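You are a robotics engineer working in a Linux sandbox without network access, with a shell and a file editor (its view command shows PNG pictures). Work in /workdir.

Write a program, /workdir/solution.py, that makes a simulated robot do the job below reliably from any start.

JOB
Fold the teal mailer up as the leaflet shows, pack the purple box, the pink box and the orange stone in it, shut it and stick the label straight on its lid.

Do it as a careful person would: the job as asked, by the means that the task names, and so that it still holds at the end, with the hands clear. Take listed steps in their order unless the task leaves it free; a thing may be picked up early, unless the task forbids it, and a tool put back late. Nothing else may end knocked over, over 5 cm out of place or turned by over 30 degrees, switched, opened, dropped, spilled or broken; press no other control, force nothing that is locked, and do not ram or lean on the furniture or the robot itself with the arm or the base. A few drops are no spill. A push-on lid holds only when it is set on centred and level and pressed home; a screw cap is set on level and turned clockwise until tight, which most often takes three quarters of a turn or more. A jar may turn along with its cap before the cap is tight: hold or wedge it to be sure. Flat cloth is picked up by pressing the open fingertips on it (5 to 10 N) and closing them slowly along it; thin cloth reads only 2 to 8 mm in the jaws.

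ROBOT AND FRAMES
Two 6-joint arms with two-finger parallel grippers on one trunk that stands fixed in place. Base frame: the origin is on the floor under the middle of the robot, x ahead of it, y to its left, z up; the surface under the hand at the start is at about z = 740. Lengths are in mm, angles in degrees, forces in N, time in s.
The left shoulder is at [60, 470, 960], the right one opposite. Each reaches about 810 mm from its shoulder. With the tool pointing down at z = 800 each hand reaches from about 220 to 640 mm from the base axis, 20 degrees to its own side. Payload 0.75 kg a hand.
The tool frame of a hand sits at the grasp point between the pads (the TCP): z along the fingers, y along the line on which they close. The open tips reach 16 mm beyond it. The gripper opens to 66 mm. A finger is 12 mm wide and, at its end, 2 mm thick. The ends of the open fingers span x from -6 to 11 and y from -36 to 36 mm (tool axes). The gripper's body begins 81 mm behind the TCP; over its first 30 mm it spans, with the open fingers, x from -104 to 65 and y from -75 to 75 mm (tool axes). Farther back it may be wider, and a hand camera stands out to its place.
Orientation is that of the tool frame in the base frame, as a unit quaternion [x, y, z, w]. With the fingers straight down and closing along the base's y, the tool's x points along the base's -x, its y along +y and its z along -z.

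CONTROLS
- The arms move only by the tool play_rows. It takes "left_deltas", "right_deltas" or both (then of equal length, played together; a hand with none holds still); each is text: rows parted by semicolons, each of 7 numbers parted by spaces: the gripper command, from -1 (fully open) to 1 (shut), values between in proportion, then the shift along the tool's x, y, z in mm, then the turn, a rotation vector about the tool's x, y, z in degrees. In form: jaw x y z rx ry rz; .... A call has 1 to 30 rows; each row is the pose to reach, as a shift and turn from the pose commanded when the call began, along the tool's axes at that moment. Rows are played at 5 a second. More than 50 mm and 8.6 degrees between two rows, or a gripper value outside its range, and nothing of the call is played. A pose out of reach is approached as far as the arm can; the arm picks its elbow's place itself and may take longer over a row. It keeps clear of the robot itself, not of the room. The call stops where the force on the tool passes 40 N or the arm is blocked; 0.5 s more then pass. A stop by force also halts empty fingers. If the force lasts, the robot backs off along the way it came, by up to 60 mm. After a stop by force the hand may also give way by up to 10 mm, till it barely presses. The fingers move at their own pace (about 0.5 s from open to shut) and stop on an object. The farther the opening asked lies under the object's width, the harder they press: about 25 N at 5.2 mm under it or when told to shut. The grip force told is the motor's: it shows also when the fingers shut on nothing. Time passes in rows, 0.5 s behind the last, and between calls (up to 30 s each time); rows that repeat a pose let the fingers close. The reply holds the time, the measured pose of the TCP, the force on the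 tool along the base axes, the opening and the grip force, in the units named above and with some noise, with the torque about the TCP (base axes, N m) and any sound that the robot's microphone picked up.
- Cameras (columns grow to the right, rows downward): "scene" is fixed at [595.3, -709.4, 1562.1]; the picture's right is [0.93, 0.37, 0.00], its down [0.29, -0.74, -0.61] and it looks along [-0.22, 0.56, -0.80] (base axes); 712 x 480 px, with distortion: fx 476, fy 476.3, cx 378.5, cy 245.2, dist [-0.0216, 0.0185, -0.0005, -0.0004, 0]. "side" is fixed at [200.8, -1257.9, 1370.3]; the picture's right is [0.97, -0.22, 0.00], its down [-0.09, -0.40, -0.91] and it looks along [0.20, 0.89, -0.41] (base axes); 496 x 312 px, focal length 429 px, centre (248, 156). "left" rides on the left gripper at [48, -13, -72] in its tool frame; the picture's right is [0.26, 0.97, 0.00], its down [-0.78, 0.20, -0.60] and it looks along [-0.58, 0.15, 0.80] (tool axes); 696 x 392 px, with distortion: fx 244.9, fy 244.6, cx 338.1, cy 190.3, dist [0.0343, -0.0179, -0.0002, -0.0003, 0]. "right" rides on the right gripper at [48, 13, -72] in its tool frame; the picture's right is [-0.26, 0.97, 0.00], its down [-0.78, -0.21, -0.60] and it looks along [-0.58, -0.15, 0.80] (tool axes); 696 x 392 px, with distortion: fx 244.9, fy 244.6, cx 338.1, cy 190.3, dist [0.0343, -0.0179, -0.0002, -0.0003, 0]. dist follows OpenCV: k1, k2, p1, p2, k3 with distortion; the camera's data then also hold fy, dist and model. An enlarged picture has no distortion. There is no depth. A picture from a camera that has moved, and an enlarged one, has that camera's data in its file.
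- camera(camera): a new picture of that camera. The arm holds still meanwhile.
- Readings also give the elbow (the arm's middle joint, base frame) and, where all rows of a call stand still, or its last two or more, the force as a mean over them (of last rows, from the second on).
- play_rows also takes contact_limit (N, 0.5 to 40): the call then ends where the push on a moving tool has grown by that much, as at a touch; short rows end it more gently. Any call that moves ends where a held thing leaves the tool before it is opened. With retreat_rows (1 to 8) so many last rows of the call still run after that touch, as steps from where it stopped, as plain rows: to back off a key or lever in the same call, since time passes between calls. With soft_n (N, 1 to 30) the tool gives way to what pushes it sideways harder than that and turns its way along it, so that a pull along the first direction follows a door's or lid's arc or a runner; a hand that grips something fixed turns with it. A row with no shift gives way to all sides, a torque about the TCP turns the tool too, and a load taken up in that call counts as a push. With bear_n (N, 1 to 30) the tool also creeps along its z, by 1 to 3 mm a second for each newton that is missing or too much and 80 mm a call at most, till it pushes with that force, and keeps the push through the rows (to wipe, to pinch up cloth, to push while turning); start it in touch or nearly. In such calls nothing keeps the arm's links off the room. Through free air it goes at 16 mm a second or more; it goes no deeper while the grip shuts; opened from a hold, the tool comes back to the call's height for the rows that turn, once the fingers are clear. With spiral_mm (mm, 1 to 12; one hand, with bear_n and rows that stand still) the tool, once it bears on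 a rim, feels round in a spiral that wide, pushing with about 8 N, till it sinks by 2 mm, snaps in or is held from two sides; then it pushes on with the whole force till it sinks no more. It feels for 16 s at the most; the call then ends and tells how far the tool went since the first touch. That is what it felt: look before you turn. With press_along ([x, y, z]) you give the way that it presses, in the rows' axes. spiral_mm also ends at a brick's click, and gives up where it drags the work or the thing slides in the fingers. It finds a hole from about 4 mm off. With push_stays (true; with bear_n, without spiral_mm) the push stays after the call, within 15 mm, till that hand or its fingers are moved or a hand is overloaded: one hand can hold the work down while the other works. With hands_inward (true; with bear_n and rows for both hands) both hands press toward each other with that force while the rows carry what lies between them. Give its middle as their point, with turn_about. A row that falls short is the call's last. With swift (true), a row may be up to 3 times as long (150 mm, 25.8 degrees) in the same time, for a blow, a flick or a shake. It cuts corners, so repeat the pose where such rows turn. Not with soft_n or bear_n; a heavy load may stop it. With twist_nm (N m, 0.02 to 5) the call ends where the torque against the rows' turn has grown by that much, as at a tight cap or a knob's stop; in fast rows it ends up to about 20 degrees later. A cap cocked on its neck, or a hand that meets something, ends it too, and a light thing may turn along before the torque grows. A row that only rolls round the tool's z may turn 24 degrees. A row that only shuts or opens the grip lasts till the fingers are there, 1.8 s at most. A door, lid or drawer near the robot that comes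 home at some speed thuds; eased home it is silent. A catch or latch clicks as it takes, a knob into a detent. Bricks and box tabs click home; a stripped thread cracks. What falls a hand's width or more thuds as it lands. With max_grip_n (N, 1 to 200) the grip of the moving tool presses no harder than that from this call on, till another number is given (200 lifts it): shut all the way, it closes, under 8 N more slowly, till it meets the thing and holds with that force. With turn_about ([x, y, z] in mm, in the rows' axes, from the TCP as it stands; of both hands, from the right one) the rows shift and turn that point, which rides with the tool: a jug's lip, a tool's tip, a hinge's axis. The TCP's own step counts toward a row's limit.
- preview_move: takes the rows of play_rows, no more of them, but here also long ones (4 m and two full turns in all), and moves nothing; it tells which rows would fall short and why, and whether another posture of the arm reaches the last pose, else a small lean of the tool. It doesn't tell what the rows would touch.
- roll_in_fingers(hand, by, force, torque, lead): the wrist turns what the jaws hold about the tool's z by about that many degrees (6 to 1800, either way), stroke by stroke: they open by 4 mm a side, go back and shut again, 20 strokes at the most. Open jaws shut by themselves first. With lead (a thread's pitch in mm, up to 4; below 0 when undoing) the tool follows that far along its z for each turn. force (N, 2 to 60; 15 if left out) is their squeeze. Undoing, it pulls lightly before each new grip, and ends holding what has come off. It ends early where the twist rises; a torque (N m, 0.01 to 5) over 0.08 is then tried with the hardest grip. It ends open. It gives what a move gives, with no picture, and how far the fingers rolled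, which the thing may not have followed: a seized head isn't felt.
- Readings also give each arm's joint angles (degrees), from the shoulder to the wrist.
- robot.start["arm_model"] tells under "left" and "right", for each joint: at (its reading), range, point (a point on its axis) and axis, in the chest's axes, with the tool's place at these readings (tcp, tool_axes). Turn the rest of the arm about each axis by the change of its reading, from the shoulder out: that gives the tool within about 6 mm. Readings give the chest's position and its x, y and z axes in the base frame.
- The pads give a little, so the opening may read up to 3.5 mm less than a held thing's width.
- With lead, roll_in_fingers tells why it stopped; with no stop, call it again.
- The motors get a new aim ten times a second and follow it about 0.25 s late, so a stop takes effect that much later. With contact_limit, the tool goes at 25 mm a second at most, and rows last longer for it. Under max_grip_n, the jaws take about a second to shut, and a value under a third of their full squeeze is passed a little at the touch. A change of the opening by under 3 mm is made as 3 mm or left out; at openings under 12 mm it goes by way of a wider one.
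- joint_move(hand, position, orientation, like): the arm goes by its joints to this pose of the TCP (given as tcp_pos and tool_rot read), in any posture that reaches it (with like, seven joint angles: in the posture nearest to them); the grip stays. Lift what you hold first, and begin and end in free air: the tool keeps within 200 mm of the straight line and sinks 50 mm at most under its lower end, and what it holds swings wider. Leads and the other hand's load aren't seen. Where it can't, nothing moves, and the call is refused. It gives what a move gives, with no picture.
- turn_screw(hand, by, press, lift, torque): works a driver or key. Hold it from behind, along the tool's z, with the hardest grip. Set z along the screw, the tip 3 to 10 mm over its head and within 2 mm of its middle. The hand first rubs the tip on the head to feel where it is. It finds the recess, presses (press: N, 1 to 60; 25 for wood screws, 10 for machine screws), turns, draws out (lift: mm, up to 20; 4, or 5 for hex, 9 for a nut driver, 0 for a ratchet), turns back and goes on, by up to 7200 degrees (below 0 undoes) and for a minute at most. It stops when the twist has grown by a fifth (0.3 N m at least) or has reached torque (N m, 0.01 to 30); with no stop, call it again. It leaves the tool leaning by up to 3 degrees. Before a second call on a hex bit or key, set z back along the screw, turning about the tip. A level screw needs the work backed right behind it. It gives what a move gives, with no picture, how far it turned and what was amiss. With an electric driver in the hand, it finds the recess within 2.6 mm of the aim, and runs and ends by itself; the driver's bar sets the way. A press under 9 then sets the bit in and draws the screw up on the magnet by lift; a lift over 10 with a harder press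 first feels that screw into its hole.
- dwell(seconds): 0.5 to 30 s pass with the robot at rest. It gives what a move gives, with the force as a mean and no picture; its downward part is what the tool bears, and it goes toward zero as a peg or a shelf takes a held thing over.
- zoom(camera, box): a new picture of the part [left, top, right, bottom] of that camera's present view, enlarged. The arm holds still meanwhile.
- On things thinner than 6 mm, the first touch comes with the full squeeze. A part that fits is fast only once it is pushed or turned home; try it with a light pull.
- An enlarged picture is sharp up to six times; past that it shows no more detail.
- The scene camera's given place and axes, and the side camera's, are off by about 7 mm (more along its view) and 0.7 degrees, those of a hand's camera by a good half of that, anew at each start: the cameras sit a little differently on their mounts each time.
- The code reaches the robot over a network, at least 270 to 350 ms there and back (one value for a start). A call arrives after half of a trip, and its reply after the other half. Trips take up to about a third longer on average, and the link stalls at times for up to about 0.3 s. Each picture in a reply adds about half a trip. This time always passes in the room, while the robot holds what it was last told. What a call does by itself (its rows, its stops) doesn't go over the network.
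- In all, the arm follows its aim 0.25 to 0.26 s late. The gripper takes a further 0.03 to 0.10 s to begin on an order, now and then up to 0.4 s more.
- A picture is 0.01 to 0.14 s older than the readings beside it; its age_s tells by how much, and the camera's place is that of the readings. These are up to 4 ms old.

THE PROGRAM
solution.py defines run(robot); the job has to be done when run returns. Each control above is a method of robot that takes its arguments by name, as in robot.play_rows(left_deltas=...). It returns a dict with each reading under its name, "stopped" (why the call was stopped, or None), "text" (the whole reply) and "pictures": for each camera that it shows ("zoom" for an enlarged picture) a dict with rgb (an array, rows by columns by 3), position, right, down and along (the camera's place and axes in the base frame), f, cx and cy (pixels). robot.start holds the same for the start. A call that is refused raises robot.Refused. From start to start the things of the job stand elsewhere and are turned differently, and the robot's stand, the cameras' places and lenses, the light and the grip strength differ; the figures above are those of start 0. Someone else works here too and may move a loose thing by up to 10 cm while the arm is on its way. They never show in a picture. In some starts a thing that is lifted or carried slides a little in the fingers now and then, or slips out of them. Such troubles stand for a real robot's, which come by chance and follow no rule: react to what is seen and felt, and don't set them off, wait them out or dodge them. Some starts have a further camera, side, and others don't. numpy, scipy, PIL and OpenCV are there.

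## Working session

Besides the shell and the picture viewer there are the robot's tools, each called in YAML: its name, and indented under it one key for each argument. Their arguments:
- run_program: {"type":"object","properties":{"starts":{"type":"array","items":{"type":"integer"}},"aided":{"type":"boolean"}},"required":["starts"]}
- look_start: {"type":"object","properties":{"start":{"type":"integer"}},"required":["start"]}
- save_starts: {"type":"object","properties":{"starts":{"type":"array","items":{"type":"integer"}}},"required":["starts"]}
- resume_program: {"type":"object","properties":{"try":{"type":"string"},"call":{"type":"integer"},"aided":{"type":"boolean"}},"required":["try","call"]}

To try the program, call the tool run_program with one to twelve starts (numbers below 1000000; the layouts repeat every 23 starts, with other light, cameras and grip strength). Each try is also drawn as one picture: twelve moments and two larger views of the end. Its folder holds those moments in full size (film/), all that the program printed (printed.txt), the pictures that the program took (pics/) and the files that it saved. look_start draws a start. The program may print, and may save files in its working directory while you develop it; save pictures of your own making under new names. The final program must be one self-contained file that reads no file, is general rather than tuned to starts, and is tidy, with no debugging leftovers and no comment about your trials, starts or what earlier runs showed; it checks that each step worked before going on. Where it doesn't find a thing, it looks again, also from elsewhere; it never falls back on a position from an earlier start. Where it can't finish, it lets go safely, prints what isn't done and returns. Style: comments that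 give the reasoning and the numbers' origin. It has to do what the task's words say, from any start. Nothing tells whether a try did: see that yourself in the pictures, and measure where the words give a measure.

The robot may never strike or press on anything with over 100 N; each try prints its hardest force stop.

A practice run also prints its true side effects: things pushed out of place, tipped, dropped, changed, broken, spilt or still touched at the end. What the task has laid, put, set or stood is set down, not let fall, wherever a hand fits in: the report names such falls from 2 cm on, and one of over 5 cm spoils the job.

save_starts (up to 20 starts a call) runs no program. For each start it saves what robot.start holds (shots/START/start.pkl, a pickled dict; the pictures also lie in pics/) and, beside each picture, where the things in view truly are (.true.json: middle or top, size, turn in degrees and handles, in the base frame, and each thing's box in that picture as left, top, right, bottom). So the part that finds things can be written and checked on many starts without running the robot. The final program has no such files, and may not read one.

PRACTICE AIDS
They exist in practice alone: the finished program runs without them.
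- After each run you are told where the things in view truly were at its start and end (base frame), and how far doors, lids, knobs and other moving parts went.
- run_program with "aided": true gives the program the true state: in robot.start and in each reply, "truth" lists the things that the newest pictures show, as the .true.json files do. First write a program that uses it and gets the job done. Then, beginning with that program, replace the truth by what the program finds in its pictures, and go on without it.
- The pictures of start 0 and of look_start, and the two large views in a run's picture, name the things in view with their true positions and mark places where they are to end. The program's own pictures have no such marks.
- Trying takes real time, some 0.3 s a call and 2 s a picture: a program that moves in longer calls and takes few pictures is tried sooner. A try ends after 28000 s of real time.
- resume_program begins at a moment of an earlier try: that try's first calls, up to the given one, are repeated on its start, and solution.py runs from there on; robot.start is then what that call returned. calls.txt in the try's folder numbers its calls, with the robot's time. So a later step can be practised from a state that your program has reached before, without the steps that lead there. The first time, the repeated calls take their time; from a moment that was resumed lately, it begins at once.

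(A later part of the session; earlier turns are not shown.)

```bash
cd /workdir; cat src/b_see.py
```

```text
# ---------------------------------------------------------------- pictures

class View:
    """A picture with its camera. p and R (right, down, along) are the best known true pose."""

    def __init__(self, picture, white=1.0):
        self.readings = None     # of a hand camera: the side, its joint angles and the way they last moved
        self.fingers = False     # and where its own fingers may show
        self.rgb = np.asarray(picture["rgb"])[..., :3]
        self.p = np.array(picture["position"], float)
        self.R = nearest_rotation(np.column_stack([picture["right"], picture["down"], picture["along"]]).astype(float))
        self.f = vec(picture["f"], picture.get("fy", picture["f"]))
        self.centre = vec(picture["cx"], picture["cy"]) - 0.5
        self.dist = np.array(picture.get("dist", np.zeros(5)), float)
        self.balance(white)

    def balance(self, white):
        """Work out the colours, given how grey looks to this camera."""
        smooth = cv2.GaussianBlur((self.rgb / white).astype(np.float32), (0, 0), 0.6)
        red, green, blue = smooth[..., 0], smooth[..., 1], smooth[..., 2]
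        # The card has half as much red as green and blue, under any of the lights; greys give 0.
        self.teal = (0.7 * green + 0.3 * blue - red) / (green + red + 30)
        self.hue = np.log((smooth[..., ::2] + 5) / (smooth[..., 1:2] + 5))
        self.bright = smooth.max(2)
        self.red = red
        # The robot and the feeder are black or dark grey, and tell nothing about what is behind them.
        self.blind = (self.bright < 60) | ((self.bright < 125) & (np.abs(self.hue).max(2) < 0.18))
        self.card = np.where(self.teal > 0.12, 1.0, -1.0 * ~self.blind).astype(np.float32)

    def seen(self, image, points):
        """An image's values at these points of the room; NaN where they are out of view."""
        ahead = (points - self.p) @ self.R[:, 2] > 0.45 * np.linalg.norm(points - self.p, axis=-1)
        return sample(image, np.where(ahead[..., None], self.project(points), -99))

    def project(self, points, p=None, R=None):
        local = (points - (self.p if p is None else p)) @ (self.R if R is None else R)
        depth = np.maximum(local[..., 2], 1e-3)
        x, y = local[..., 0] / depth, local[..., 1] / depth
        k1, k2, p1, p2, k3 = self.dist
        r = np.minimum(x * x + y * y, 3.2)       # beyond the picture's corners the polynomial folds back
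        gain = 1 + r * (k1 + r * (k2 + r * k3))
        return np.stack([x * gain + 2 * p1 * x * y + p2 * (r + 2 * x * x),
                         y * gain + p1 * (r + 2 * y * y) + 2 * p2 * x * y], -1) * self.f + self.centre

    def rays(self, pixels):
        K = np.array([[self.f[0], 0, self.centre[0]], [0, self.f[1], self.centre[1]], [0, 0, 1]])
        flat = cv2.undistortPoints(np.asarray(pixels, float).reshape(-1, 1, 2), K, self.dist)[:, 0]
        return np.c_[flat, np.ones(len(flat))] @ self.R.T

    def on_plane(self, pixels, z):
        rays = self.rays(pixels)
        return self.p + rays * ((z - self.p[2]) / np.minimum(rays[:, 2:], -1e-3))


def sample(image, pixels):
    """Bilinear lookup; NaN outside the picture."""
    pixels = np.clip(pixels, -1e4, 1e4).astype(np.float32)
    shape = pixels.shape[:-1]
    if pixels.size == 0:
        return np.zeros(shape + image.shape[2:], np.float32)
    grid = pixels if pixels.ndim == 3 else pixels.reshape(-1, 1, 2)
    found = cv2.remap(image.astype(np.float32, copy=False), grid, None, cv2.INTER_LINEAR, borderValue=(np.nan,) * 4)
    return found.reshape(shape + image.shape[2:])


# ---------------------------------------------------------------- the mailer

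# The blank in its own frame: origin in the middle of the floor panel, X to the right along the
# box, Y towards the lid. Measured on rectified pictures of the flat card, which is 3 mm thick.
CARD = 3.0
HALF_X, HALF_Y, WALL = 93.3, 52.6, 58.0
TAGS = {"L": -1, "R": 1}


def mirrored(half):
    return half + [(-x, y) for x, y in half[::-1] if x]


def panels():
    """name: (parent, a point on its crease, the way from the crease into the panel, outline)."""
    made = {
        "floor": (None, (0, 0), (0, 1), mirrored([(HALF_X, -HALF_Y), (HALF_X, HALF_Y)])),
        "front": ("floor", (0, -HALF_Y), (0, -1), mirrored([(0, -100), (7, -103), (10, -110), (91, -110), (91, -HALF_Y)])),
        "back": ("floor", (0, HALF_Y), (0, 1), mirrored([(91, HALF_Y), (91, 111.5)])),
        "lid": ("back", (0, 110.7), (0, 1), mirrored([(83, 111.5), (83, 213)])),
        "flap": ("lid", (0, 211.7), (0, 1), mirrored([(78, 213), (78, 240), (76, 250), (71, 257.5), (63, 262.5), (54, 264)])),
    }
    ear = [(91, 55), (135, 55), (139.5, 59), (139.5, 93), (114, 108), (91, 108.5)]
    for tag, s in TAGS.items():
        for name, parent, crease, outline in (
                ("front ear", "front", 90.0, [(x, -y) for x, y in ear]),
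                ("back ear", "back", 90.0, ear),
                ("wing", "lid", 82.0, [(83, 113), (100, 118.5), (110, 126.5), (120, 139), (132, 157), (132, 189), (83, 205)]),
                ("outer", "floor", HALF_X, [(HALF_X, -54), (152.5, -54), (152.5, 54), (HALF_X, 54)]),
                ("top", "outer " + tag, 151.3, [(152.5, -50), (158.2, -49.7), (158.2, 49.7), (152.5, 50)]),
                ("inner", "top " + tag, 158.2, [(158.2, -49.7), (215.2, -46.7), (215.2, 46.7), (158.2, 49.7)])):
            made[f"{name} {tag}"] = (parent, (s * crease, 0), (s, 0), [(s * x, y) for x, y in outline])
    return {name: (parent, vec(*at, 0), vec(*way, 0), np.array(outline, float))
            for name, (parent, at, way, outline) in made.items()}


PANELS = panels()


def rim_samples():
    """For each panel, points every 4 mm round it, their outward normals, and whether the edge is cut there or creased."""
    found = {}
    for name, (_, _, _, outline) in PANELS.items():
        turn = np.sign(cv2.contourArea(outline.astype(np.float32), True))
        points, normals = [], []
        for a, b in zip(outline, np.roll(outline, -1, 0)):
            length = np.linalg.norm(b - a)
            if length >= 7:
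                along = (b - a) / length
                for t in np.linspace(2.5, length - 2.5, max(1, int(length / 4))):
                    points.append(np.r_[a + along * t, 0])
                    normals.append(vec(along[1], -along[0], 0) * turn)
        creases = [(at, way) for other, (parent, at, way, _) in PANELS.items() if parent and name in (parent, other)]
        found[name] = np.array(points), np.array(normals), np.all([np.abs((points - at) @ way) > 2 for at, way in creases], axis=0)
    return found


RIMS = rim_samples()


def branch(name):
    """A panel with all that hang on it."""
    return [name] + [n for child, (parent, *_) in PANELS.items() if parent == name for n in branch(child)]


def side_panels(tag):
    """All that makes up a finished side wall."""
    return branch("outer " + tag) + ["front ear " + tag, "back ear " + tag]


class Mailer:
    """Where the mailer lies and how far each crease is folded. The floor's angle is that by which it has rocked back."""

    def __init__(self, x, y, yaw, angles=None):
        self.x, self.y, self.yaw = x, y, yaw
        self.angles = dict(angles or dict.fromkeys(PANELS, 0.0))

    def copy(self, **changes):
        made = Mailer(self.x, self.y, self.yaw, self.angles)
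        made.__dict__.update(changes)
        return made

    def folded(self, angles):
        return Mailer(self.x, self.y, self.yaw, {**self.angles, **angles})

    @property
    def axes(self):
        return about_z(self.yaw)

    def locked(self):
        """The tags of the sides that are rolled and locked."""
        return [tag for tag in TAGS if min(self.angles["outer " + tag], self.angles["inner " + tag]) > 75]

    def at(self, x, y, z):
        """A point of the box's frame (z above the table) in the robot's frame."""
        return self.axes @ vec(x, y, z) + vec(self.x, self.y, TABLE)

    def local(self, point):
        return (np.asarray(point, float) - vec(self.x, self.y, TABLE)) @ self.axes

    def frames(self):
        """For each panel the rotation and shift that take the flat blank's mid-plane to its place."""
        rocked = self.axes @ turned(vec(-self.angles["floor"], 0, 0))
        frames = {"floor": (rocked, self.at(0, HALF_Y, 0) - rocked @ vec(0, HALF_Y, -CARD / 2))}
        for name, (parent, crease, way, _) in PANELS.items():
            if parent:
                R, t = frames[parent]
                fold = turned(cross(way, UP) * self.angles[name])
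                frames[name] = (R @ fold, t + R @ (crease - fold @ crease))
        return frames

    def on(self, name, x, y, z=0.0):
        """Where the blank's point (x, y) on this panel is, z off its mid-plane towards the inner face."""
        R, t = self.frames()[name]
        return R @ vec(x, y, z) + t


def inside(outline, points):
    """Which of the 2D points lie in the polygon."""
    a, b = outline, np.roll(outline, -1, 0)
    x, y = points[:, :1], points[:, 1:2]
    straddles = (a[:, 1] > y) != (b[:, 1] > y)
    with np.errstate(divide="ignore", invalid="ignore"):
        beyond = x < a[:, 0] + (y - a[:, 1]) * (b[:, 0] - a[:, 0]) / (b[:, 1] - a[:, 1])
    return (straddles & beyond).sum(1) % 2 == 1


def surface_samples(name):
    outline = PANELS[name][3]
    grid = np.stack(np.meshgrid(*[np.arange(a + 8, b, 18) for a, b in zip(outline.min(0), outline.max(0))]), -1).reshape(-1, 2)
    grid = grid[inside(outline, grid)]
    return np.vstack([RIMS[name][0][::2], np.c_[grid, np.zeros(len(grid))]])


SURFACES = {name: surface_samples(name) for name in PANELS}


def card_points(mailer, names=PANELS):
    frames = mailer.frames()
    return np.vstack([SURFACES[name] @ frames[name][0].T + frames[name][1] for name in names])


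def card_along(frames, eye, points):
    """How far along the ray from the eye through each point (1 = the point) the first panel lies."""
    first = np.full(len(points), np.inf)
    for name, (R, t) in frames.items():
        origin, rays = (eye - t) @ R, (points - eye) @ R
        outline = PANELS[name][3]
        for face in (-CARD / 2, CARD / 2):
            with np.errstate(divide="ignore", invalid="ignore"):
                reach = (face - origin[2]) / rays[:, 2]
            hits = origin[:2] + rays[:, :2] * reach[:, None]
            near = np.flatnonzero((reach > 0) & (reach < first) & (hits > outline.min(0)).all(1) & (hits < outline.max(0)).all(1))
            near = near[inside(outline, hits[near])]
            first[near] = reach[near]
    return first


def edge_points(mailer, view, p, R):
    """The points of the card's faces that lie on its outline in this view, and those of cut edges that show within it.

    Returns their panel's name, their place on the blank, their pixels, the edge's normal there, and which are cuts."""
    frames = mailer.frames()
    parts = []
    for name, (Q, t) in frames.items():
        rim, out, cut = RIMS[name]
        face = rim + UP * CARD / 2 * np.sign((p - t) @ Q[:, 2])
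        parts.append((np.full(len(rim), name), face, face @ Q.T + t, rim, rim @ Q.T + t, out @ Q.T, np.cross(out, UP) @ Q.T, cut))
    columns = [np.concatenate(column) for column in zip(*parts)]
    pixels = view.project(columns[2], p, R)
    keep = ((columns[2] - p) @ R[:, 2] > 25) & (pixels > 4).all(1) & (pixels < np.subtract(view.teal.shape[::-1], 5)).all(1)
    names, spots, points, rims, middles, normals, tangents, cut = (column[keep] for column in columns)
    sight = (points - p) / np.linalg.norm(points - p, axis=1)[:, None]
    side = np.cross(tangents, sight)
    side /= np.linalg.norm(side, axis=1)[:, None] + 1e-9
    facing = (side * normals).sum(1)
    side *= np.sign(facing)[:, None]
    outline = np.isinf(card_along(frames, p, points + 4 * side))
    cut = cut & ~outline & (middles[:, 2] > TABLE + 12) & ((normals * sight).sum(1) < -0.3)
    cut[cut] = card_along(frames, p, middles[cut] + normals[cut]) > 1
    spots, points = np.where(cut[:, None], rims, spots), np.where(cut[:, None], middles, points)
    pixels = view.project(points, p, R)
    along = view.project(points + 0.5 * tangents, p, R) - pixels
    across = np.c_[along[:, 1], -along[:, 0]] / (np.linalg.norm(along, axis=1)[:, None] + 1e-9)
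    across *= np.sign((across * (view.project(points + 0.5 * side, p, R) - pixels)).sum(1))[:, None]
    keep = cut | (outline & (np.abs(facing) > 0.15))
    return names[keep], spots[keep], pixels[keep], across[keep], cut[keep]


def teal_edges(view, pixels, across, cut, reach):
    """Along each normal the nearest strong step from teal to something that is not the (black) robot.

    For a cut edge it is the nearest brown line with teal on both sides."""
    steps = np.arange(-reach - 4, reach + 4.1, 0.5)
    line = pixels[:, None] + across[:, None] * steps[None, :, None]
    teal, red = sample(view.teal, line), sample(view.red, line)
    banks = np.minimum(teal[:, :-16], teal[:, 16:])
    drop = np.nan_to_num(np.where(cut[:, None], banks - teal[:, 8:-8], teal[:, 6:-10] - teal[:, 10:-6]))
    clean = np.where(cut[:, None], (banks > 0.13) & (teal[:, 8:-8] < 0.1), (teal[:, 2:-14] > 0.13) & (teal[:, 14:-2] < 0.08) & (red[:, 16:] > 62))
    rank = np.where(clean, drop * (1 - 0.4 * np.abs(steps[8:-8]) / reach), 0)
    best, rows = rank.argmax(1), np.arange(len(pixels))
    window = np.clip(best[:, None] + np.arange(-3, 4), 0, drop.shape[1] - 1)
    weight = np.maximum(drop[rows[:, None], window], 0) ** 2 + 1e-9
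    offset = (weight * steps[8:-8][window]).sum(1) / weight.sum(1)
    return pixels + across * offset[:, None], rank[rows, best] > 0.05


def fit_mailer(mailer, views, loose, camera_sigma, reaches=(24, 14, 8, 5, 3, 3)):
    """Fit the mailer's outline to the views.

    loose maps "x", "y", "yaw" and crease names to how far each may be off (one sigma); each camera may be
    off by camera_sigma (mm, degrees). Returns the fitted mailer, the cameras' poses, and details of the fit."""
    keys = list(loose)
    sigma = np.r_[[loose[k] for k in keys], np.tile(np.repeat(camera_sigma, 3), len(views))]
    x = np.zeros(len(sigma))

    def state(x):
        made = mailer.copy()
        for key, change in zip(keys, x):
            if key in made.angles:
                made.angles[key] += change
            else:
                setattr(made, key, getattr(made, key) + change)
        shifts = x[len(keys):].reshape(-1, 6)
        return made, [(v.p + d[:3], turned(d[3:]) @ v.R) for v, d in zip(views, shifts)]

    def misses(x, matches):
        made, poses = state(x)
        frames = made.frames()
        out = []
        for view, pose, (groups, spots, target, across) in zip(views, poses, matches):
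            points = np.empty_like(spots)
            for name, rows in groups.items():
                points[rows] = spots[rows] @ frames[name][0].T + frames[name][1]
            out.append(((view.project(points, *pose) - target) * across).sum(1))
        return np.concatenate(out)

    for reach in reaches:
        made, poses = state(x)
        matches, expected = [], 0
        for view, pose in zip(views, poses):
            names, spots, pixels, across, cut = edge_points(made, view, *pose)
            target, seen = teal_edges(view, pixels, across, cut, reach)
            expected += int(((sample(view.red, pixels + 3 * across) > 62) | (sample(view.teal, pixels + 3 * across) > 0.13)).sum())
            groups = {name: np.flatnonzero(names[seen] == name) for name in set(names[seen])}
            matches.append((groups, spots[seen], target[seen], across[seen]))
        scale = max(0.7, reach / 5)
        for _ in range(2):
            miss = misses(x, matches)
            J = np.column_stack([(misses(x + d, matches) - miss) / 0.02 for d in 0.02 * np.eye(len(x))])
            # Neighbouring points err alike, so a point counts as much as a pixel error of twice the scale.
            weight = 1 / (1 + (miss / scale) ** 2) / (2 * scale) ** 2
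            information = (J.T * weight) @ J
            x = x - np.linalg.solve(information + np.diag(sigma ** -2.0), (J.T * weight) @ miss + x / sigma ** 2)
    good = int((np.abs(misses(x, matches)) < 1.5).sum())
    spread = np.sqrt(np.diag(np.linalg.inv(information + np.diag(sigma ** -2.0))))
    return (*state(x), dict(good=good, share=good / max(expected, 1), information=information, spread=dict(zip(keys, spread))))


def search_mailer(mailer, views):
    """The place within 130 mm and 45 degrees of the expected one where most of the card's surface looks teal."""
    shifts = np.stack(np.meshgrid(*[np.arange(-128.0, 129, 8)] * 2, [0]), -1).reshape(-1, 1, 3)
    best = (-np.inf, None)
    for turn in range(-44, 45, 4):
        points = card_points(mailer.copy(yaw=mailer.yaw + turn))[::6] + shifts
        score = sum(np.nan_to_num(view.seen(view.card, points)).mean(1) for view in views)
        dx, dy, _ = shifts[score.argmax(), 0]
        best = max(best, (score.max(), mailer.copy(x=mailer.x + dx, y=mailer.y + dy, yaw=mailer.yaw + turn)), key=lambda b: b[0])
    return best[1]


def silhouette(view, mailer, names):
    mask, frames = np.zeros(view.card.shape, np.uint8), mailer.frames()
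    for name in names:
        R, t = frames[name]
        cv2.fillPoly(mask, [np.round(np.clip(view.project(RIMS[name][0] @ R.T + t), -2000, 2000)).astype(np.int32)], 1)
    return mask


def scan_crease(mailer, views, name):
    """The mailer with this crease at the angle at which its panels best fill the teal that the others leave over."""
    others = [n for n in PANELS if n not in branch(name)]
    spare = [view.card * (1 - cv2.dilate(silhouette(view, mailer, others), np.ones((5, 5), np.uint8))) for view in views]

    def score(angle):
        # Where the views cannot tell, two pixels a degree keep the expected angle.
        shape = mailer.folded({name: angle})
        return sum((image * silhouette(view, shape, branch(name))).sum() for view, image in zip(views, spare)) - 2 * abs(angle - mailer.angles[name])

    return mailer.folded({name: max([mailer.angles[name], *range(0, 121, 3)], key=score)})


def match_mailer(expected, views, creases):
    """The mailer as these views show it, and how well it fits. Any angle is allowed for the named creases."""
    rigid = [name for tag in expected.locked() for name in side_panels(tag) + ["front", "back"]]

    def fitted(mailer):
        moving = [name for name, angle in mailer.angles.items() if name in creases or (abs(angle) > 5 and name not in rigid)]
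        loose = {"x": 15, "y": 15, "yaw": 6, **dict.fromkeys(moving, 4)}
        return fit_mailer(mailer, views, loose, (0.7, 0.15))[::2]      # calibrated, the cameras are good to 0.7 mm and 0.15 degrees

    def better(found, mailer):
        other = fitted(mailer)
        return other if other[1]["share"] > found[1]["share"] + 0.06 and other[1]["good"] > 0.8 * found[1]["good"] else found

    found = expected,
    for _ in range(1 + (len(creases) > 2)):
        mailer = found[0]
        for name in creases * (1 + (len(creases) > 2)):
            mailer = scan_crease(mailer, views, name)
        for tag in TAGS:
            if "inner " + tag in creases and mailer.angles["outer " + tag] > 70:     # only a rolled side stays upright
                mailer = mailer.folded(dict.fromkeys(side_panels(tag), 90))
        found = fitted(mailer)
    # With its back wall creased but free, the mailer may rock back on that crease, or come forward again.
    if found[1]["share"] < 0.75 and not rigid and 5 < expected.angles["back"] < 60:
        for back, part in itertools.product((15, 28, 42), (0, 0.6, 1)):
            found = better(found, expected.folded({"back": back, "floor": back * part}))
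    # A panel that is seen against other card shows only by its cut edge, which the fit finds from up to 8 degrees off.
    for name, change in itertools.product(creases, (-16, 16)):
        if found[0].angles[name] > 20:
            found = better(found, found[0].folded({name: found[0].angles[name] + change}))
    mailer, fit = found
    return mailer.folded({"floor": mailer.angles["floor"] * (mailer.angles["floor"] > 5)}), fit
```

```bash
cd /workdir; cat src/b_things.py src/c_cal.py
```

```text
# ---------------------------------------------------------------- finding things

GOODS = {"orange stone": (83, 53, 18), "pink box": (78, 40, 16), "purple box": (118, 28, 16)}
HUES = {"orange stone": (0.36, -0.36), "pink box": (0.46, 0.20), "purple box": (0.21, 0.42)}     # log of red and blue over green
LABEL = vec(100, 92)
FEED = TABLE + 75        # the height at which the feeder offers the label
WHOLE_TABLE = ((150, -750), (800, 650))
FOUND = 0.25             # a match that scores less is chance


def oblong(x, y0, y1=None):
    y0, y1 = (-y0, y0) if y1 is None else (y0, y1)
    return np.array([(-x, y0), (x, y0), (x, y1), (-x, y1)], float)


def oval(x, y):
    return np.array([(x * cosd(a), y * sind(a)) for a in range(0, 360, 15)])


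def region(middle, radius):
    return middle[:2] - radius, middle[:2] + radius


def level_grid(area, cell, z):
    """Points of a level plane: rows run along x, columns along y."""
    return np.stack(np.meshgrid(*[np.arange(a, b, cell) for a, b in zip(*area)], [z], indexing="ij"), -1)[:, :, 0].astype(float)


def vote(values):
    """The mean of what the views say (1 for, -1 against), drawn towards 0 where few say anything."""
    values = np.nan_to_num(values)
    return values.sum(0) / ((values != 0).sum(0) + 0.2)


def match(evidence, patterns, area, yaws, cell):
    """Lay patterns of (weight, outline) parts at every place and turn on the evidence, a function of level points.

    Returns the score of the pattern that fits worst, which is 1 for a perfect match, the place and the turn."""
    half = int(max(np.linalg.norm(outline, axis=1).max() for pattern in patterns for _, outline in pattern) / cell) + 1
    points = level_grid((np.subtract(area[0], half * cell), np.add(area[1], half * cell)), cell, 0)
    image, best = evidence(points).astype(np.float32), (-np.inf, None, None)
    for yaw in yaws:
        scores = []
        for pattern in patterns:
            template = np.zeros((2 * half + 1,) * 2, np.float32)
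            for weight, outline in pattern:
                corners = (outline @ about_z(yaw)[:2, :2].T)[:, ::-1] / cell + half
                cv2.fillPoly(template, [np.round(16 * corners).astype(np.int32)], weight, shift=4)
            scores.append(cv2.matchTemplate(image, template, cv2.TM_CCORR) / np.abs(template).sum())
        score = np.min(scores, 0)
        row, column = np.unravel_index(score.argmax(), score.shape)
        if score[row, column] > best[0]:
            best = (score[row, column], points[row + half, column + half, :2], wrap(yaw))
    return best


def match_finely(evidence, patterns, area, period):
    """Search with all patterns, then settle the place with the first."""
    score, place, yaw = match(evidence, patterns, area, range(0, period, 6), 4)
    return score, *match(evidence, patterns[:1], region(place, 7), yaw + np.arange(-8, 8.1, 0.5), 0.7)[1:]


def find_blank(views):
    """Search every place and turn for the flat blank. Returns it and how well it matched."""
    def evidence(points):
        return vote([view.seen(np.where(view.teal > 0.13, 1.0, -1.0 * (view.red > 75)), points + UP * (TABLE + CARD)) for view in views])

    outlines = [outline for *_, outline in PANELS.values()]
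    pattern = [(-1, o + 14 * np.sign(o - o.mean(0))) for o in outlines] + [(1, o) for o in outlines]
    score, place, yaw = match(evidence, [pattern], WHOLE_TABLE, range(0, 360, 4), 5)
    return Mailer(*place, yaw), score


def coloured(view, name):
    """From -1 to 1: whether each pixel has this thing's colour. Its white print is filled in."""
    hue = unit(HUES[name])
    along, across = view.hue @ hue, np.abs(view.hue @ (hue[1], -hue[0]))
    has = np.where(across < 0.36 * along + 0.02, np.clip(along / 0.12 - 2, -1, 1), -1).astype(np.float32)
    stroke = 2 * int(900 / (view.p[2] - TABLE)) + 1      # pixels that span 7 mm
    hidden = view.blind & (view.fingers | (view.bright < 60))
    return cv2.morphologyEx(has, cv2.MORPH_CLOSE, np.ones((stroke, stroke))) * ~hidden


def find_goods(views, name, area=WHOLE_TABLE, base=TABLE):
    """Where one of the goods lies, and how well it matched."""
    length, width, height = GOODS[name]
    shape, heights = (oval, (0.3, 0.7)) if "stone" in name else (oblong, (0, 1))
    images = [coloured(view, name) for view in views]

    def evidence(points):
        # A point is under the thing where both the thing's foot and its top there have its colour.
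        return vote([np.minimum(*(view.seen(image, points + UP * (base + height * h)) for h in heights)) for view, image in zip(views, images)])

    pattern = [(-1, shape(length / 2 + 6, width / 2 + 6)), (1, shape(length / 2, width / 2)), (0.3, shape(length / 2 - 6, width / 2 - 6))]
    score, place, yaw = match_finely(evidence, [pattern], area, 180)
    return Thing((*place, base + height / 2), yaw, GOODS[name]), score


def find_label(view, area):
    """Where the white label lies on its dark feeder, and how well it matched."""
    light = np.where(view.fingers, 0, np.clip(np.log((view.bright + 1) / 170) / 0.35, -1.5, 1.5))

    def evidence(points):
        return np.nan_to_num(view.seen(light, points + UP * FEED))

    # The feeder shows 10 mm wide on both sides of the label and 50 mm behind it. Each side has to stand out against it.
    sides = [[(-1, oblong(3.5, -8, 46) + (s * 55, 0)), (1, oblong(3.5, -8, 46) + (s * 45, 0))] for s in (1, -1)]
    back = [(-1, oblong(46, 50, 80)), (1, oblong(46, 12, 42))]
    whole = [(-1, oblong(58, -10, 54)), (1, oblong(*LABEL / 2)), (0.1, oblong(43, 39))]
    score, place, yaw = match_finely(evidence, [whole, back] + sides, area, 360)
    # Other edges between light and dark reach 0.4 where the label reaches 0.6 to 0.9.
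    return Thing((*place, FEED - 3), yaw, (*LABEL, 8)), score - 0.25


def find_leaflet(views):
    """The leaflet on its stand, and how well it matched: two rows of five teal drawings on a page that leans back."""
    drawings = [(u + du, w) for u in range(-162, 163, 81) for du in (-18, 0, 18) for w in (58, 72, 188, 202)]
    paper = [(u, w) for u in range(-200, 201, 20) for w in (12, 132)]
    page = np.array([(u, w * cosd(63), w * sind(63)) for u, w in drawings + paper])
    images = [np.clip(view.teal / 0.04 - 1, -1, 1) * ~view.blind for view in views]

    def search(area, cell, yaws):
        feet, best = level_grid(area, cell, TABLE).reshape(-1, 1, 3), (-np.inf, None, None)
        for yaw in yaws:
            votes = vote([view.seen(image, feet + page @ about_z(yaw).T) for view, image in zip(views, images)])
            score = (votes[:, :len(drawings)].mean(1) - votes[:, len(drawings):].mean(1)) / 2
            best = max(best, (score.max(), feet[score.argmax(), 0], yaw), key=lambda b: b[0])
        return best

    _, foot, yaw = search(((400, -600), (800, 400)), 16, (-100, -90, -80))
    score, foot, yaw = search(region(foot, 24), 4, yaw + np.arange(-6, 7, 2))
    leaflet = Thing(foot + about_z(yaw) @ vec(0, 88, 132), yaw, (426, 200, 265))
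    leaflet.solid = Solid([[foot + leaflet.axes @ vec(*corner, z) for corner in oblong(213, y, 188)] for y, z in ((-12, 0), (122, 268))])
    return leaflet, score


def find_table(views, mailer):
    """The corners of the table's top within reach: the light grey oblong, square to the robot, that the blank lies on."""
    points = level_grid(((100, -900), (650, 900)), 4, TABLE)
    grey = vote([view.seen(np.where((np.abs(view.hue).max(2) < 0.07) | (view.teal > 0.13), 1.0, -1.0) * ~view.blind, points) for view in views])
    # The blank may hang over the edge, so it does not count. Other things cover only a part of any line across the table.
    for _, _, _, outline in PANELS.values():
        grey[inside(outline, mailer.local(points.reshape(-1, 3))[:, :2]).reshape(grey.shape)] = np.nan
    middle = int((mailer.y + 900) / 4)
    rows = [np.percentile(row[np.isfinite(row)], 60) for row in grey[:80, max(0, middle - 100):middle + 60]]
    front = np.cumsum(np.subtract(rows, 0.6)).argmin()
    lines = np.percentile(np.nan_to_num(grey[front:], nan=1), 70, axis=0) - 0.8
    right, left = (mailer.y + s * 4 * np.cumsum(lines[middle::s]).argmax() for s in (-1, 1))
    return vec(points[front, 0, 0] + 2, right), vec(800, left)


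def grey_of(views, mailer):
    """How a camera shows the grey table beside the flat blank."""
    spots = np.array([mailer.at(s * x, y, 0) for s in (1, -1) for x, y in ((180, 75), (180, -75), (160, 120), (160, 170), (120, 230), (100, 260), (235, 0))])
    colours = np.vstack([view.seen(view.rgb, spots) for view in views])
    colours = colours[(np.nan_to_num(colours).min(1) > 120) & (colours.max(1) < 250)]
    return np.median(colours / colours.mean(1, keepdims=True), 0) if len(colours) > 3 else 1.0


def feeder_of(label):
    """The label overhangs the feeder's front."""
    return Thing((*(label.middle + label.axes @ vec(0, 41, 0))[:2], (TABLE + FEED) / 2), label.yaw, (120, 110, FEED - TABLE))


# ---------------------------------------------------------------- calibrating the arms

def finger_wire(opening):
    """Points on the outline of the last 25 mm of both fingers, as the hand camera sees them, and points just past them."""
    edges = (((12.4, 12.8, -9), (7.2, 2.2, 16), 7), ((7.2, 0, 16), (-2.5, 0, 16), 3), ((-2.5, 0, 16), (-11.1, 2.3, -9), 7))
    points, beyond = [], []
    for s in (-1, 1):
        for a, b, count in edges:
            a, b = (vec(v[0], s * (v[1] + opening / 2), v[2]) for v in (a, b))
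            for f in np.linspace(0.15, 0.85, count) if count > 3 else (0.35, 0.55, 0.75):
                points.append(a + (b - a) * f)
                beyond.append(points[-1] + 0.3 * s * unit(b - a))
    return np.array(points), np.array(beyond)


def camera_seat(arm, views):
    """How far the hand camera sits from its nominal place, from the open fingers' outline in its pictures."""
    view = views[0]
    image = np.mean([v.bright for v in views], 0)       # the fingers stay, the background averages out
    points, beyond = finger_wire(66)

    def pixels(shift):
        return view.project(points - shift, arm.lens, arm.lens_axes)

    along = view.project(beyond, arm.lens, arm.lens_axes) - pixels(0)
    out = np.c_[-along[:, 1], along[:, 0]] / np.linalg.norm(along, axis=1)[:, None]
    grid = np.stack(np.meshgrid(*[np.arange(-13.0, 14)] * 3), -1).reshape(-1, 1, 3)
    tone = np.log(image + 15)
    contrast = np.clip(sample(tone, pixels(grid) + 2 * out) - sample(tone, pixels(grid) - 2 * out), -0.5, 0.7)
    shift = grid[np.argmax(contrast.mean(1) - 2e-4 * (grid[:, 0] ** 2).sum(1)), 0]
    steps = np.arange(-4, 4.1, 0.25)
    for _ in range(3):
        line = sample(image, pixels(shift)[:, None] + out[:, None] * steps[None, :, None])
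        rise = np.maximum(line[:, 8:] - line[:, :-8], 0) ** 4 + 1e-6
        target = pixels(shift) + out * ((rise * steps[4:-4]).sum(1) / rise.sum(1))[:, None]
        shift = least_squares(lambda d: np.r_[((pixels(d) - target) * out).sum(1), 0.05 * d], shift, loss="soft_l1", f_scale=0.4).x
    return shift


class Sighting:
    """A hand camera's pose relative to the mailer, with the arm's readings at that moment."""

    def __init__(self, arm, mailer, pose, information):
        self.side, self.q, self.way, self.load = arm.side, arm.q.copy(), arm.way.copy(), arm.load_signs(arm.q)
        self.p, self.R = mailer.local(pose[0]), mailer.axes.T @ pose[1]
        into = np.kron(np.eye(2), mailer.axes)
        # What the error model leaves unexplained is about 0.7 mm and 0.15 degrees.
        covariance = np.linalg.inv(into.T @ information @ into + 1e-4 * np.eye(6)) + np.diag([0.5] * 3 + [0.02] * 3)
        self.whiten = np.linalg.cholesky(np.linalg.inv(covariance)).T


def calibrate(arms, mailer, sightings, seats):
    """Fit both arms' errors and the mailer's place to the sightings. Returns the mailer and each sighting's misfit."""
    sigma = {side: ERROR_SIGMA.copy() for side in SIDES}
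    prior = {side: np.zeros(30) for side in SIDES}
    for side, seat in seats.items():
        prior[side][SEAT][:3], sigma[side][SEAT][:3] = seat, 0.4

    def misses(side, error, place):
        placed = Mailer(*place)
        out = [(error - prior[side]) / sigma[side]]
        for s in sightings:
            if s.side == side:
                p, R = arms[side].camera_pose(s.q, error, s.way, s.load)
                out.append(s.whiten @ np.r_[placed.local(p) - s.p, np.degrees(cv2.Rodrigues(placed.axes.T @ R @ s.R.T)[0].ravel())])
        return np.concatenate(out)

    x = np.r_[arms["left"].error, arms["right"].error, mailer.x, mailer.y, mailer.yaw]
    for _ in range(4):
        normal, gradient, misfit = np.eye(63) * 1e-4, np.zeros(63), []
        for k, side in enumerate(SIDES):
            columns = np.r_[30 * k:30 * k + 30, 60:63]
            own = x[columns]
            miss = misses(side, own[:30], own[30:])
            J = np.column_stack([(misses(side, (own + d)[:30], (own + d)[30:]) - miss) / 0.01 for d in 0.01 * np.eye(33)])
            size = np.sqrt((miss[30:].reshape(-1, 6) ** 2).mean(1))
            weight = np.r_[np.ones(30), np.repeat(1 / np.maximum(size / 1.5, 1), 6)]
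            normal[np.ix_(columns, columns)] += (J.T * weight) @ J
            gradient[columns] += (J.T * weight) @ miss
            misfit += list(size)
        x = x - np.linalg.solve(normal, gradient)
    arms["left"].error, arms["right"].error = x[:30], x[30:60]
    return mailer.copy(x=x[60], y=x[61], yaw=x[62]), np.array(misfit)
```

```bash
cd /workdir; cat src/d_shape.py src/e_survey.py
```

```text
# ---------------------------------------------------------------- keeping the hands clear

class Solid:
    """A convex body, given as rings of four corners each."""

    def __init__(self, rings):
        rings = np.array(rings, float)
        self.planes = np.unique(ConvexHull(rings.reshape(-1, 3)).equations.round(4), axis=0)
        edges = [(r[k], r[k - 1]) for r in rings for k in range(4)] + [(a[k], b[k]) for a, b in zip(rings, rings[1:]) for k in range(4)]
        self.points = np.unique(np.vstack([np.linspace(a, b, int(np.linalg.norm(b - a) / 22) + 2) for a, b in edges]).round(2), axis=0)

    def distance(self, points):
        return (points @ self.planes[:, :3].T + self.planes[:, 3]).max(1)


def block(middle, axes, size):
    return Solid([[middle + axes @ (vec(a, b, c) * size / 2) for a, b in ((-1, -1), (1, -1), (1, 1), (-1, 1))] for c in (-1, 1)])


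class Thing:
    """A block that stands level: its middle, the heading of its first side, and its size."""

    def __init__(self, middle, yaw, size):
        self.middle, self.yaw, self.size = np.array(middle, float), yaw, np.array(size, float)
        self.axes = about_z(yaw)
        self.solid = block(self.middle, self.axes, self.size)

    def gap(self, points):
        """How near the points come, seen from above."""
        return (np.abs((points - self.middle) @ self.axes) - self.size / 2)[:, :2].max(1).min()


def hand_part(*sections):
    """From rectangular sections: depth behind the fingertips, x from, x to, y from, y to."""
    return Solid([[(x0, y0, -d), (x1, y0, -d), (x1, y1, -d), (x0, y1, -d)] for d, x0, x1, y0, y1 in sections])


# Measured on pictures of the gripper; the origin is the point between the fingertips' ends.
FINGER = hand_part((0, -4.8, 4.9, 0, 2.2), (30, -16, 14, 0, 14), (65, -28, 28, 0, 25), (90, -28, 28, 0, 25))
PALM = (hand_part((88, -32, 28, -75, 75), (125, -32, 28, -75, 75)),       # rail
        hand_part((125, -37, 33, -35, 35), (245, -37, 33, -35, 35)),      # motor and wrist
        hand_part((86, 28, 64, -26, 26), (122, 28, 64, -26, 26)),         # the camera in use
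        hand_part((100, -114, -32, -26, 26), (165, -114, -32, -26, 26)))  # the stalk opposite
PALM_POINTS = np.vstack([part.points for part in PALM])


def hand_points(station):
    """Points on the palm and on the fingers of a hand at this station."""
    tip, R, jaw = station
    finger = FINGER.points + (0, 16.5 * (1 - jaw), 0)
    return PALM_POINTS @ R.T + tip, np.vstack([finger, finger * (1, -1, 1)]) @ R.T + tip


def hand_distance(station, points, fingers=True):
    """How near the points come to the hand, or to its palm alone."""
    tip, R, jaw = station
    local = (points - tip) @ R
    local = local[(np.abs(local - (-25, 0, -120)) < (140, 125, 175)).all(1)]
    if not len(local):
        return 50.0
    parts = [part.distance(local).min() for part in PALM]
    if fingers:
        parts.append(FINGER.distance(np.c_[local[:, 0], np.abs(local[:, 1]) - 16.5 * (1 - jaw), local[:, 2]]).min())
    return min(parts)


def hands_apart(a, b):
    """The gap between two hands at these stations, less 4 mm as their shapes are only sampled."""
    return min(hand_distance(a, np.vstack(hand_points(b))), hand_distance(b, np.vstack(hand_points(a)))) - 4


def plate_distance(points):
    """The plate that carries the arms ends at x = 175 and is 833 high."""
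    return np.maximum(points[:, 0] - 175, points[:, 2] - 833).min()


# The robot refuses poses in which one of these balls (x, y, z from the fingertips, radius) would meet a plate
# 10 mm shorter and 4 mm lower. Fitted to the answers of preview_move, to within 6 mm.
BALLS = np.array([(0, s * y, z, r) for y, z, r in ((34, -17, 25), (35, -63, 44), (54, -105, 41)) for s in (1, -1)]
                 + [(50, 0, -120, 39), (-102, 15, -130, 26), (-102, -15, -130, 26)], float)


def plate_room(tip, R):
    beyond = (BALLS[:, :3] @ R.T + tip)[:, ::2] - (165, 829)
    return (np.linalg.norm(np.maximum(beyond, 0), axis=1) - BALLS[:, 3]).min()


class Surroundings:
    """What a hand has to keep clear of: the table, the robot's own plate, things, card that stands up, the other hand."""

    def __init__(self, things, mailers, touched=(), others=(), load=None):
        self.things, self.others, self.load = things, others, load
        names = [name for name in PANELS if name not in touched or name == "floor"]
        card = np.unique(np.vstack([np.empty((0, 3))] + [card_points(mailer, names) for mailer in mailers]).round(1), axis=0)
        self.points = np.vstack([card[card[:, 2] > TABLE + 8]] + [thing.points for thing in things])

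    def clearance(self, station):
        palm, fingers = hand_points(station)
        hand = np.vstack([palm, fingers])
        gaps = [palm[:, 2].min() - TABLE - CARD, plate_distance(hand), plate_room(*station[:2]), hand_distance(station, self.points)]
        gaps += [thing.distance(hand).min() for thing in self.things]
        gaps += [hands_apart(station, other) for other in self.others]
        if self.load:
            tip, R = station[:2]
            gaps += [self.load.distance((self.points - tip) @ R).min(), plate_distance(self.load.points @ R.T + tip)]
            gaps += [thing.distance(self.load.points @ R.T + tip).min() for thing in self.things]
        return min(gaps)


def some(stations, count=5):
    """The station of approach, and a few of the rest from the first to the last."""
    return stations[:1] + [stations[k] for k in np.unique(np.linspace(1, len(stations) - 1, count).round().astype(int)) if len(stations) > 1]


def cheapest(plans):
    """Of plans that begin with their cost."""
    return min(plans, key=lambda plan: plan[0], default=(np.inf, None, None, None))


def leaning(out, lean, slant=0.0, roll=0.0):
    """Tool axes: the fingers down and closing along out, the wrist leaning towards out, then slanted round it."""
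    return turned(out * slant) @ tool_axes(-UP * cosd(lean) - out * sind(lean), out) @ about_z(roll)


def low_corner(R, width=2.2):
    """How far a fingertip's lowest corner lies under its middle."""
    return 5 * abs(R[2, 0]) + width * abs(R[2, 1])


def backed(station, distance, jaw=None):
    """The station drawn back along the fingers."""
    return station[0] - distance * station[1][:, 2], station[1], station[2] if jaw is None else jaw


def raised(station, height):
    return (station[0] + UP * height,) + tuple(station[1:])


class Hands(Rig):
    """The robot, choosing among ways to hold its hands and finding paths between them.

    A station is the place of the fingertips, the tool's axes and the jaw. A way is a cost and a list of stations."""

    def __init__(self, robot):
        super().__init__(robot)
        self.mailer = None
        self.things = {}         # what else stands on the table, by name

    def station(self, side):
        return self.arms[side].aim() + (self.arms[side].jaw,)

    def around(self, side, touched=(), mailers=None, others=None):
        others = [self.station(other_side(side))] if others is None else others
        things = [thing.solid for name, thing in self.things.items() if name not in touched]
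        return Surroundings(things, mailers or ([self.mailer] if self.mailer else []), touched, others, self.load)

    def rank(self, side, ways, around, count=1, wanted=20):
        """The cheapest ways, once tight reach and a clearance of less than wanted (mm) are charged for."""
        arm, reached, found = self.arms[side], [], []
        for cost, stations in ways:
            q, room = arm.postures(stations)
            # Between stations that are near each other the hand goes straight, so no joint may swing round.
            near = np.linalg.norm(np.diff([s[0] for s in stations], axis=0), axis=1) < 90
            if room.min() > 0 and np.abs(np.diff(q, axis=0))[near].max(initial=0) < 100:
                cost += 50 * sum(np.abs(q - stop).max(1).min() < 8 for stop in arm.stops)
                reached.append((cost + max(0, 30 - room.min()) ** 2 / 30 + np.abs(q[:, 5]).max() / 60, len(reached), stations, q))
        for cost, _, stations, q in sorted(reached):
            if len(found) >= count and cost >= found[count - 1][0]:
                break
            gap = wanted
            for station, angles in zip(some(stations), some(list(q))):
                if gap > 3:
                    # The robot shuns its plate by its own readings, which are a little off.
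                    tcp, R = arm.chain(angles)[:2]
                    gap = min(gap, around.clearance(station), plate_room(tcp + R @ TIP, R) - 3)
            if gap > 3:
                found = sorted(found + [(cost + (wanted - gap) ** 2 / 6, stations)], key=lambda f: f[0])
        return found[:count]

    def best(self, side, ways, around, wanted=20):
        return (self.rank(side, ways, around, 1, wanted) or [(np.inf, None)])[0]

    def choose(self, side, ways, around, purpose):
        stations = self.best(side, ways, around)[1]
        if stations is None:
            raise Trouble(f"the {side} hand has no room to {purpose}")
        return stations

    def either(self, ways, touched, mailer=None, wanted=20):
        """The cost, the hand and the stations of the cheapest way that either hand has alone."""
        ways = list(ways)
        plans = {side: self.best(side, ways, self.around(side, touched, [mailer or self.mailer], []), wanted) for side in SIDES}
        return cheapest((cost, side, stations) for side, (cost, stations) in plans.items())

    def pair(self, side, ways, touched, helps, held, mailers):
        """The cost, the hand and its stations, and the other hand's, which stays at the end of its way to help.

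        Loose goods are left out of account, as they can be put aside."""
        works = self.rank(side, ways, self.around(side, [*touched, *GOODS], mailers[:1], []), 20)
        holds = self.rank(other_side(side), helps, self.around(other_side(side), [*held, *GOODS], mailers, []), 300) if works else []
        found = (np.inf, side, None, None)
        for (cost, work), (more, hold) in itertools.product(works, holds):
            gap = 20
            for a, b in itertools.product(some(work)[::-1], hold[::-1]) if cost + more < found[0] else ():
                gap = min(gap, hands_apart(a, b))
                if gap <= 3:
                    break
            else:
                found = cheapest([found, (cost + more + (20 - gap) ** 2 / 6, side, work, hold)])
        return found

    def travel(self, side, goal, settle=False):
        """Go from one free place to another by the joints, over whatever stands between."""
        arm, around, start = self.arms[side], self.around(side), self.station(side)
        enough = min(25, around.clearance(start) - 2, around.clearance(goal) - 2)
        paths = []
        for height in (0, 40, 80, 130, 190, 250):
            ends = []
            for tip, R, jaw in (start, goal):
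                above = [(tip + UP * height + unit((arm.points[1] - tip) * (1, 1, 0)) * back, R, jaw) for back in range(0, height + 1, 20)]
                ends.append(above[np.argmax(np.minimum(arm.postures(above)[1], 3))])
            q = arm.postures([start] + ends + [goal])[0]
            rows = []
            for a, b, jaw in zip(q, q[1:], (start[2], goal[2], goal[2])):
                count = int(np.ceil(np.abs((b - a) / (3, 3, 4, 7, 6, 7)).max() + 1e-6))
                rows += [(a + (b - a) * f, jaw) for f in np.arange(1, count + 1) / count]
            poses = [arm.true_pose(q, way=np.zeros(6)) + (jaw,) for q, jaw in rows[::2]]
            paths.append((min(around.clearance((tcp + R @ TIP, R, jaw)) for tcp, R, jaw in poses), rows))
            if paths[-1][0] >= enough:
                break
        rows = max(paths, key=lambda path: path[0])[1]
        rows[-1] = (arm.posture(*goal[:2], rows[-1][0])[0], goal[2])
        self.play(side, rows, settle)

    def rest(self, side):
        """The hand's station beside the work, high and out of the way."""
        return vec(300, 400 * self.arms[side].sign, 1000), tool_axes(-UP, vec(0, 1, 0)), OPEN

    def park(self, side):
        if np.linalg.norm(self.station(side)[0] - self.rest(side)[0]) > 5:
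            self.travel(side, self.rest(side))

    def approach(self, side, stations):
        """Bring a hand to the first of its stations, after sending the other aside if that one is near any."""
        other = self.station(other_side(side))
        if min(np.linalg.norm(other[0] - s[0]) for s in stations) < 330:
            self.park(other_side(side))
        self.travel(side, stations[0])


# ---------------------------------------------------------------- getting to know the scene

def finger_mask(arm, view):
    """Where a hand's fingers may show in its picture, with 12 pixels to spare for the camera's seat."""
    mask, finger = np.zeros(view.card.shape, np.uint8), FINGER.points + (0, arm.opening / 2, 0)
    for s in (1, -1):
        pixels = view.project(finger * (1, s, 1) + TIP, arm.lens, arm.lens_axes)
        cv2.fillConvexPoly(mask, cv2.convexHull(np.clip(pixels, -3000, 3000).astype(np.int32)), 1)
    return cv2.dilate(mask, np.ones((25, 25), np.uint8)) > 0


class Surveyor(Hands):
    def __init__(self, robot):
        super().__init__(robot)
        self.white = {}          # how grey looks to each hand camera
        self.table = None        # its near right and far left corner

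    def look(self, camera):
        view = View(self.call("camera", camera=camera)["pictures"][camera], self.white.get(camera, 1.0))
        if camera in SIDES:
            arm = self.arms[camera]
            view.readings = camera, arm.q.copy(), arm.way.copy()
            view.p, view.R = arm.camera_pose(arm.q)
            view.fingers = finger_mask(arm, view)
        return view

    def peer_ways(self, side, target, distance, slant):
        """Ways to look at a spot from so many degrees off the vertical. It shows in the part of the picture that the open fingers leave free."""
        arm = self.arms[side]
        out = unit((target - arm.points[0]) * (1, 1, 0))
        for lean, roll, more in itertools.product((-10, 0, 15, 30, 45), range(-180, 180, 20), (0, 60, 120)):
            R = tool_axes(out * sind(lean) - UP * cosd(lean), cross(UP, out)) @ about_z(roll)
            sight = R @ arm.lens_axes @ vec(0, -sind(15), cosd(15))
            cost = abs(np.degrees(np.arccos(-sight[2])) - slant) / 2 + slant * abs(roll) / 400 + more / 6
            yield cost, [(target - (distance + more) * sight + R @ (TIP - arm.lens), R, OPEN)]

    def peer(self, side, target, distance, slant=0):
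        self.travel(side, *self.choose(side, self.peer_ways(side, target, distance, slant), self.around(side), "look"))
        return self.look(side)

    def overlook(self, distance):
        """Pictures of the whole table from above."""
        views = []
        for side in SIDES:
            self.park(other_side(side))
            views += [self.peer(side, vec(x, y * self.arms[side].sign, TABLE), distance) for x, y in ((350, 420), (520, 370), (520, 130), (330, 130))]
        self.park(side)
        return views

    def take_stock(self, views):
        """Note where the things stand. Returns the names of those that these views do not show."""
        for side in SIDES:
            own = [view for view in views if view.readings[0] == side]
            for view in own:
                view.p, view.R = self.arms[side].camera_pose(view.readings[1], way=view.readings[2])
            self.white[side] = grey_of(own, self.mailer)
            for view in own:
                view.balance(self.white[side])
        self.table = find_table(views, self.mailer)
        found = {name: find_goods(views, name, self.table) for name in GOODS}
        found["label"] = max((find_label(view, self.table) for view in views), key=lambda f: f[1])
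        found["leaflet"] = find_leaflet(views)
        self.things.update({name: thing for name, (thing, score) in found.items() if score > FOUND})
        if "label" in self.things:
            self.things["feeder"] = feeder_of(self.things["label"])
        return [name for name in (*GOODS, "label") if name not in self.things]

    def calibrate_arm(self, side, sightings, seats):
        """Look at the flat blank from postures like those of the work, and fit the arm's errors to what is seen."""
        arm, views, misfit = self.arms[side], [], []
        middle = self.mailer.at(0, 20, 0)
        out = unit((middle - arm.points[0]) * (1, 1, 0))
        across = cross(UP, out) * arm.sign
        # How far short of the blank's middle and how high the fingertips are, their lean out and across, and their roll.
        for short, height, lean, slant, roll in ((90, 230, 5, 0, 0), (60, 150, 15, -20, 40), (60, 110, 35, -25, 0), (20, 110, 35, 25, 10),
                                                 (50, 120, 10, 30, -50), (40, 100, 25, 0, -100), (100, 90, 0, 0, 50)):
            R = tool_axes(out * np.tan(np.radians(lean)) + across * np.tan(np.radians(slant)) - UP, cross(UP, out)) @ about_z(arm.sign * roll)
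            ways = [(abs(more), [(middle - out * (short + more) + UP * height, R, OPEN)]) for more in range(-60, 200, 20)]
            stations = self.best(side, ways, self.around(side), 40)[1]
            if stations:
                self.travel(side, stations[0])
                views.append(self.look(side))
                self.sight(arm, views[-1], sightings)
                if len(views) >= 3:
                    seats[side] = camera_seat(arm, views)
                self.mailer, misfit = calibrate(self.arms, self.mailer, sightings, seats)
        self.park(side)
        # The error model explains sightings of a blank that lay still to about one sigma.
        if sum(s.side == side for s in sightings) < max(5, len(views) - 1) or max(misfit) > 3:
            raise Trouble(f"the {side} hand's pictures of the blank do not agree")

    def sight(self, arm, view, sightings):
        """Work out from the flat blank's outline where this picture was taken."""
        wide = sum(s.side == arm.side for s in sightings) < 3
        tries = [self.mailer] + ([find_blank([view])[0]] if wide else [])
        fits = [(fit_mailer(m, [view], {}, (12, 4), (40, 28, 20, 14, 8, 5, 3, 3) if wide else (20, 14, 8, 5, 3, 3)), m) for m in tries]
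        (_, poses, fit), placed = max(fits, key=lambda f: f[0][2]["good"])
        if fit["good"] >= 60 and fit["share"] > 0.6:
            sightings.append(Sighting(arm, placed, poses[0], fit["information"]))

    def survey(self):
        """Find everything roughly, so as to keep clear of it; calibrate the arms on the blank; then find it exactly."""
        for side in SIDES:
            self.anchor(side)
        views = self.overlook(480)
        self.mailer = find_blank(views)[0]
        self.take_stock(views)
        sightings, seats = [], {}
        for side in SIDES:
            self.calibrate_arm(side, sightings, seats)
        self.things = {}
        missing = self.take_stock(views)
        for distance in (400, 540):
            missing = missing and self.take_stock(self.overlook(distance))
        if missing:
            raise Trouble(f"the {missing[0]} is nowhere to be seen")

    def locate(self, *creases, sides=SIDES):
        """Find the mailer again with these hands' cameras. Any angle is allowed for the named creases."""
        for distance, slant in ((340, 45), (380, 25), (460, 0)):
            views = [self.peer(side, self.mailer.at(0, 30, 30), distance, slant) for side in sides]
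            for mailer in (self.mailer, None):
                mailer, fit = match_mailer(mailer or search_mailer(self.mailer, views), views, creases)
                if fit["share"] > 0.6 and fit["good"] > 50:
                    self.mailer = mailer
                    return
        raise Trouble("the mailer is not to be seen in the shape that it should have")
```

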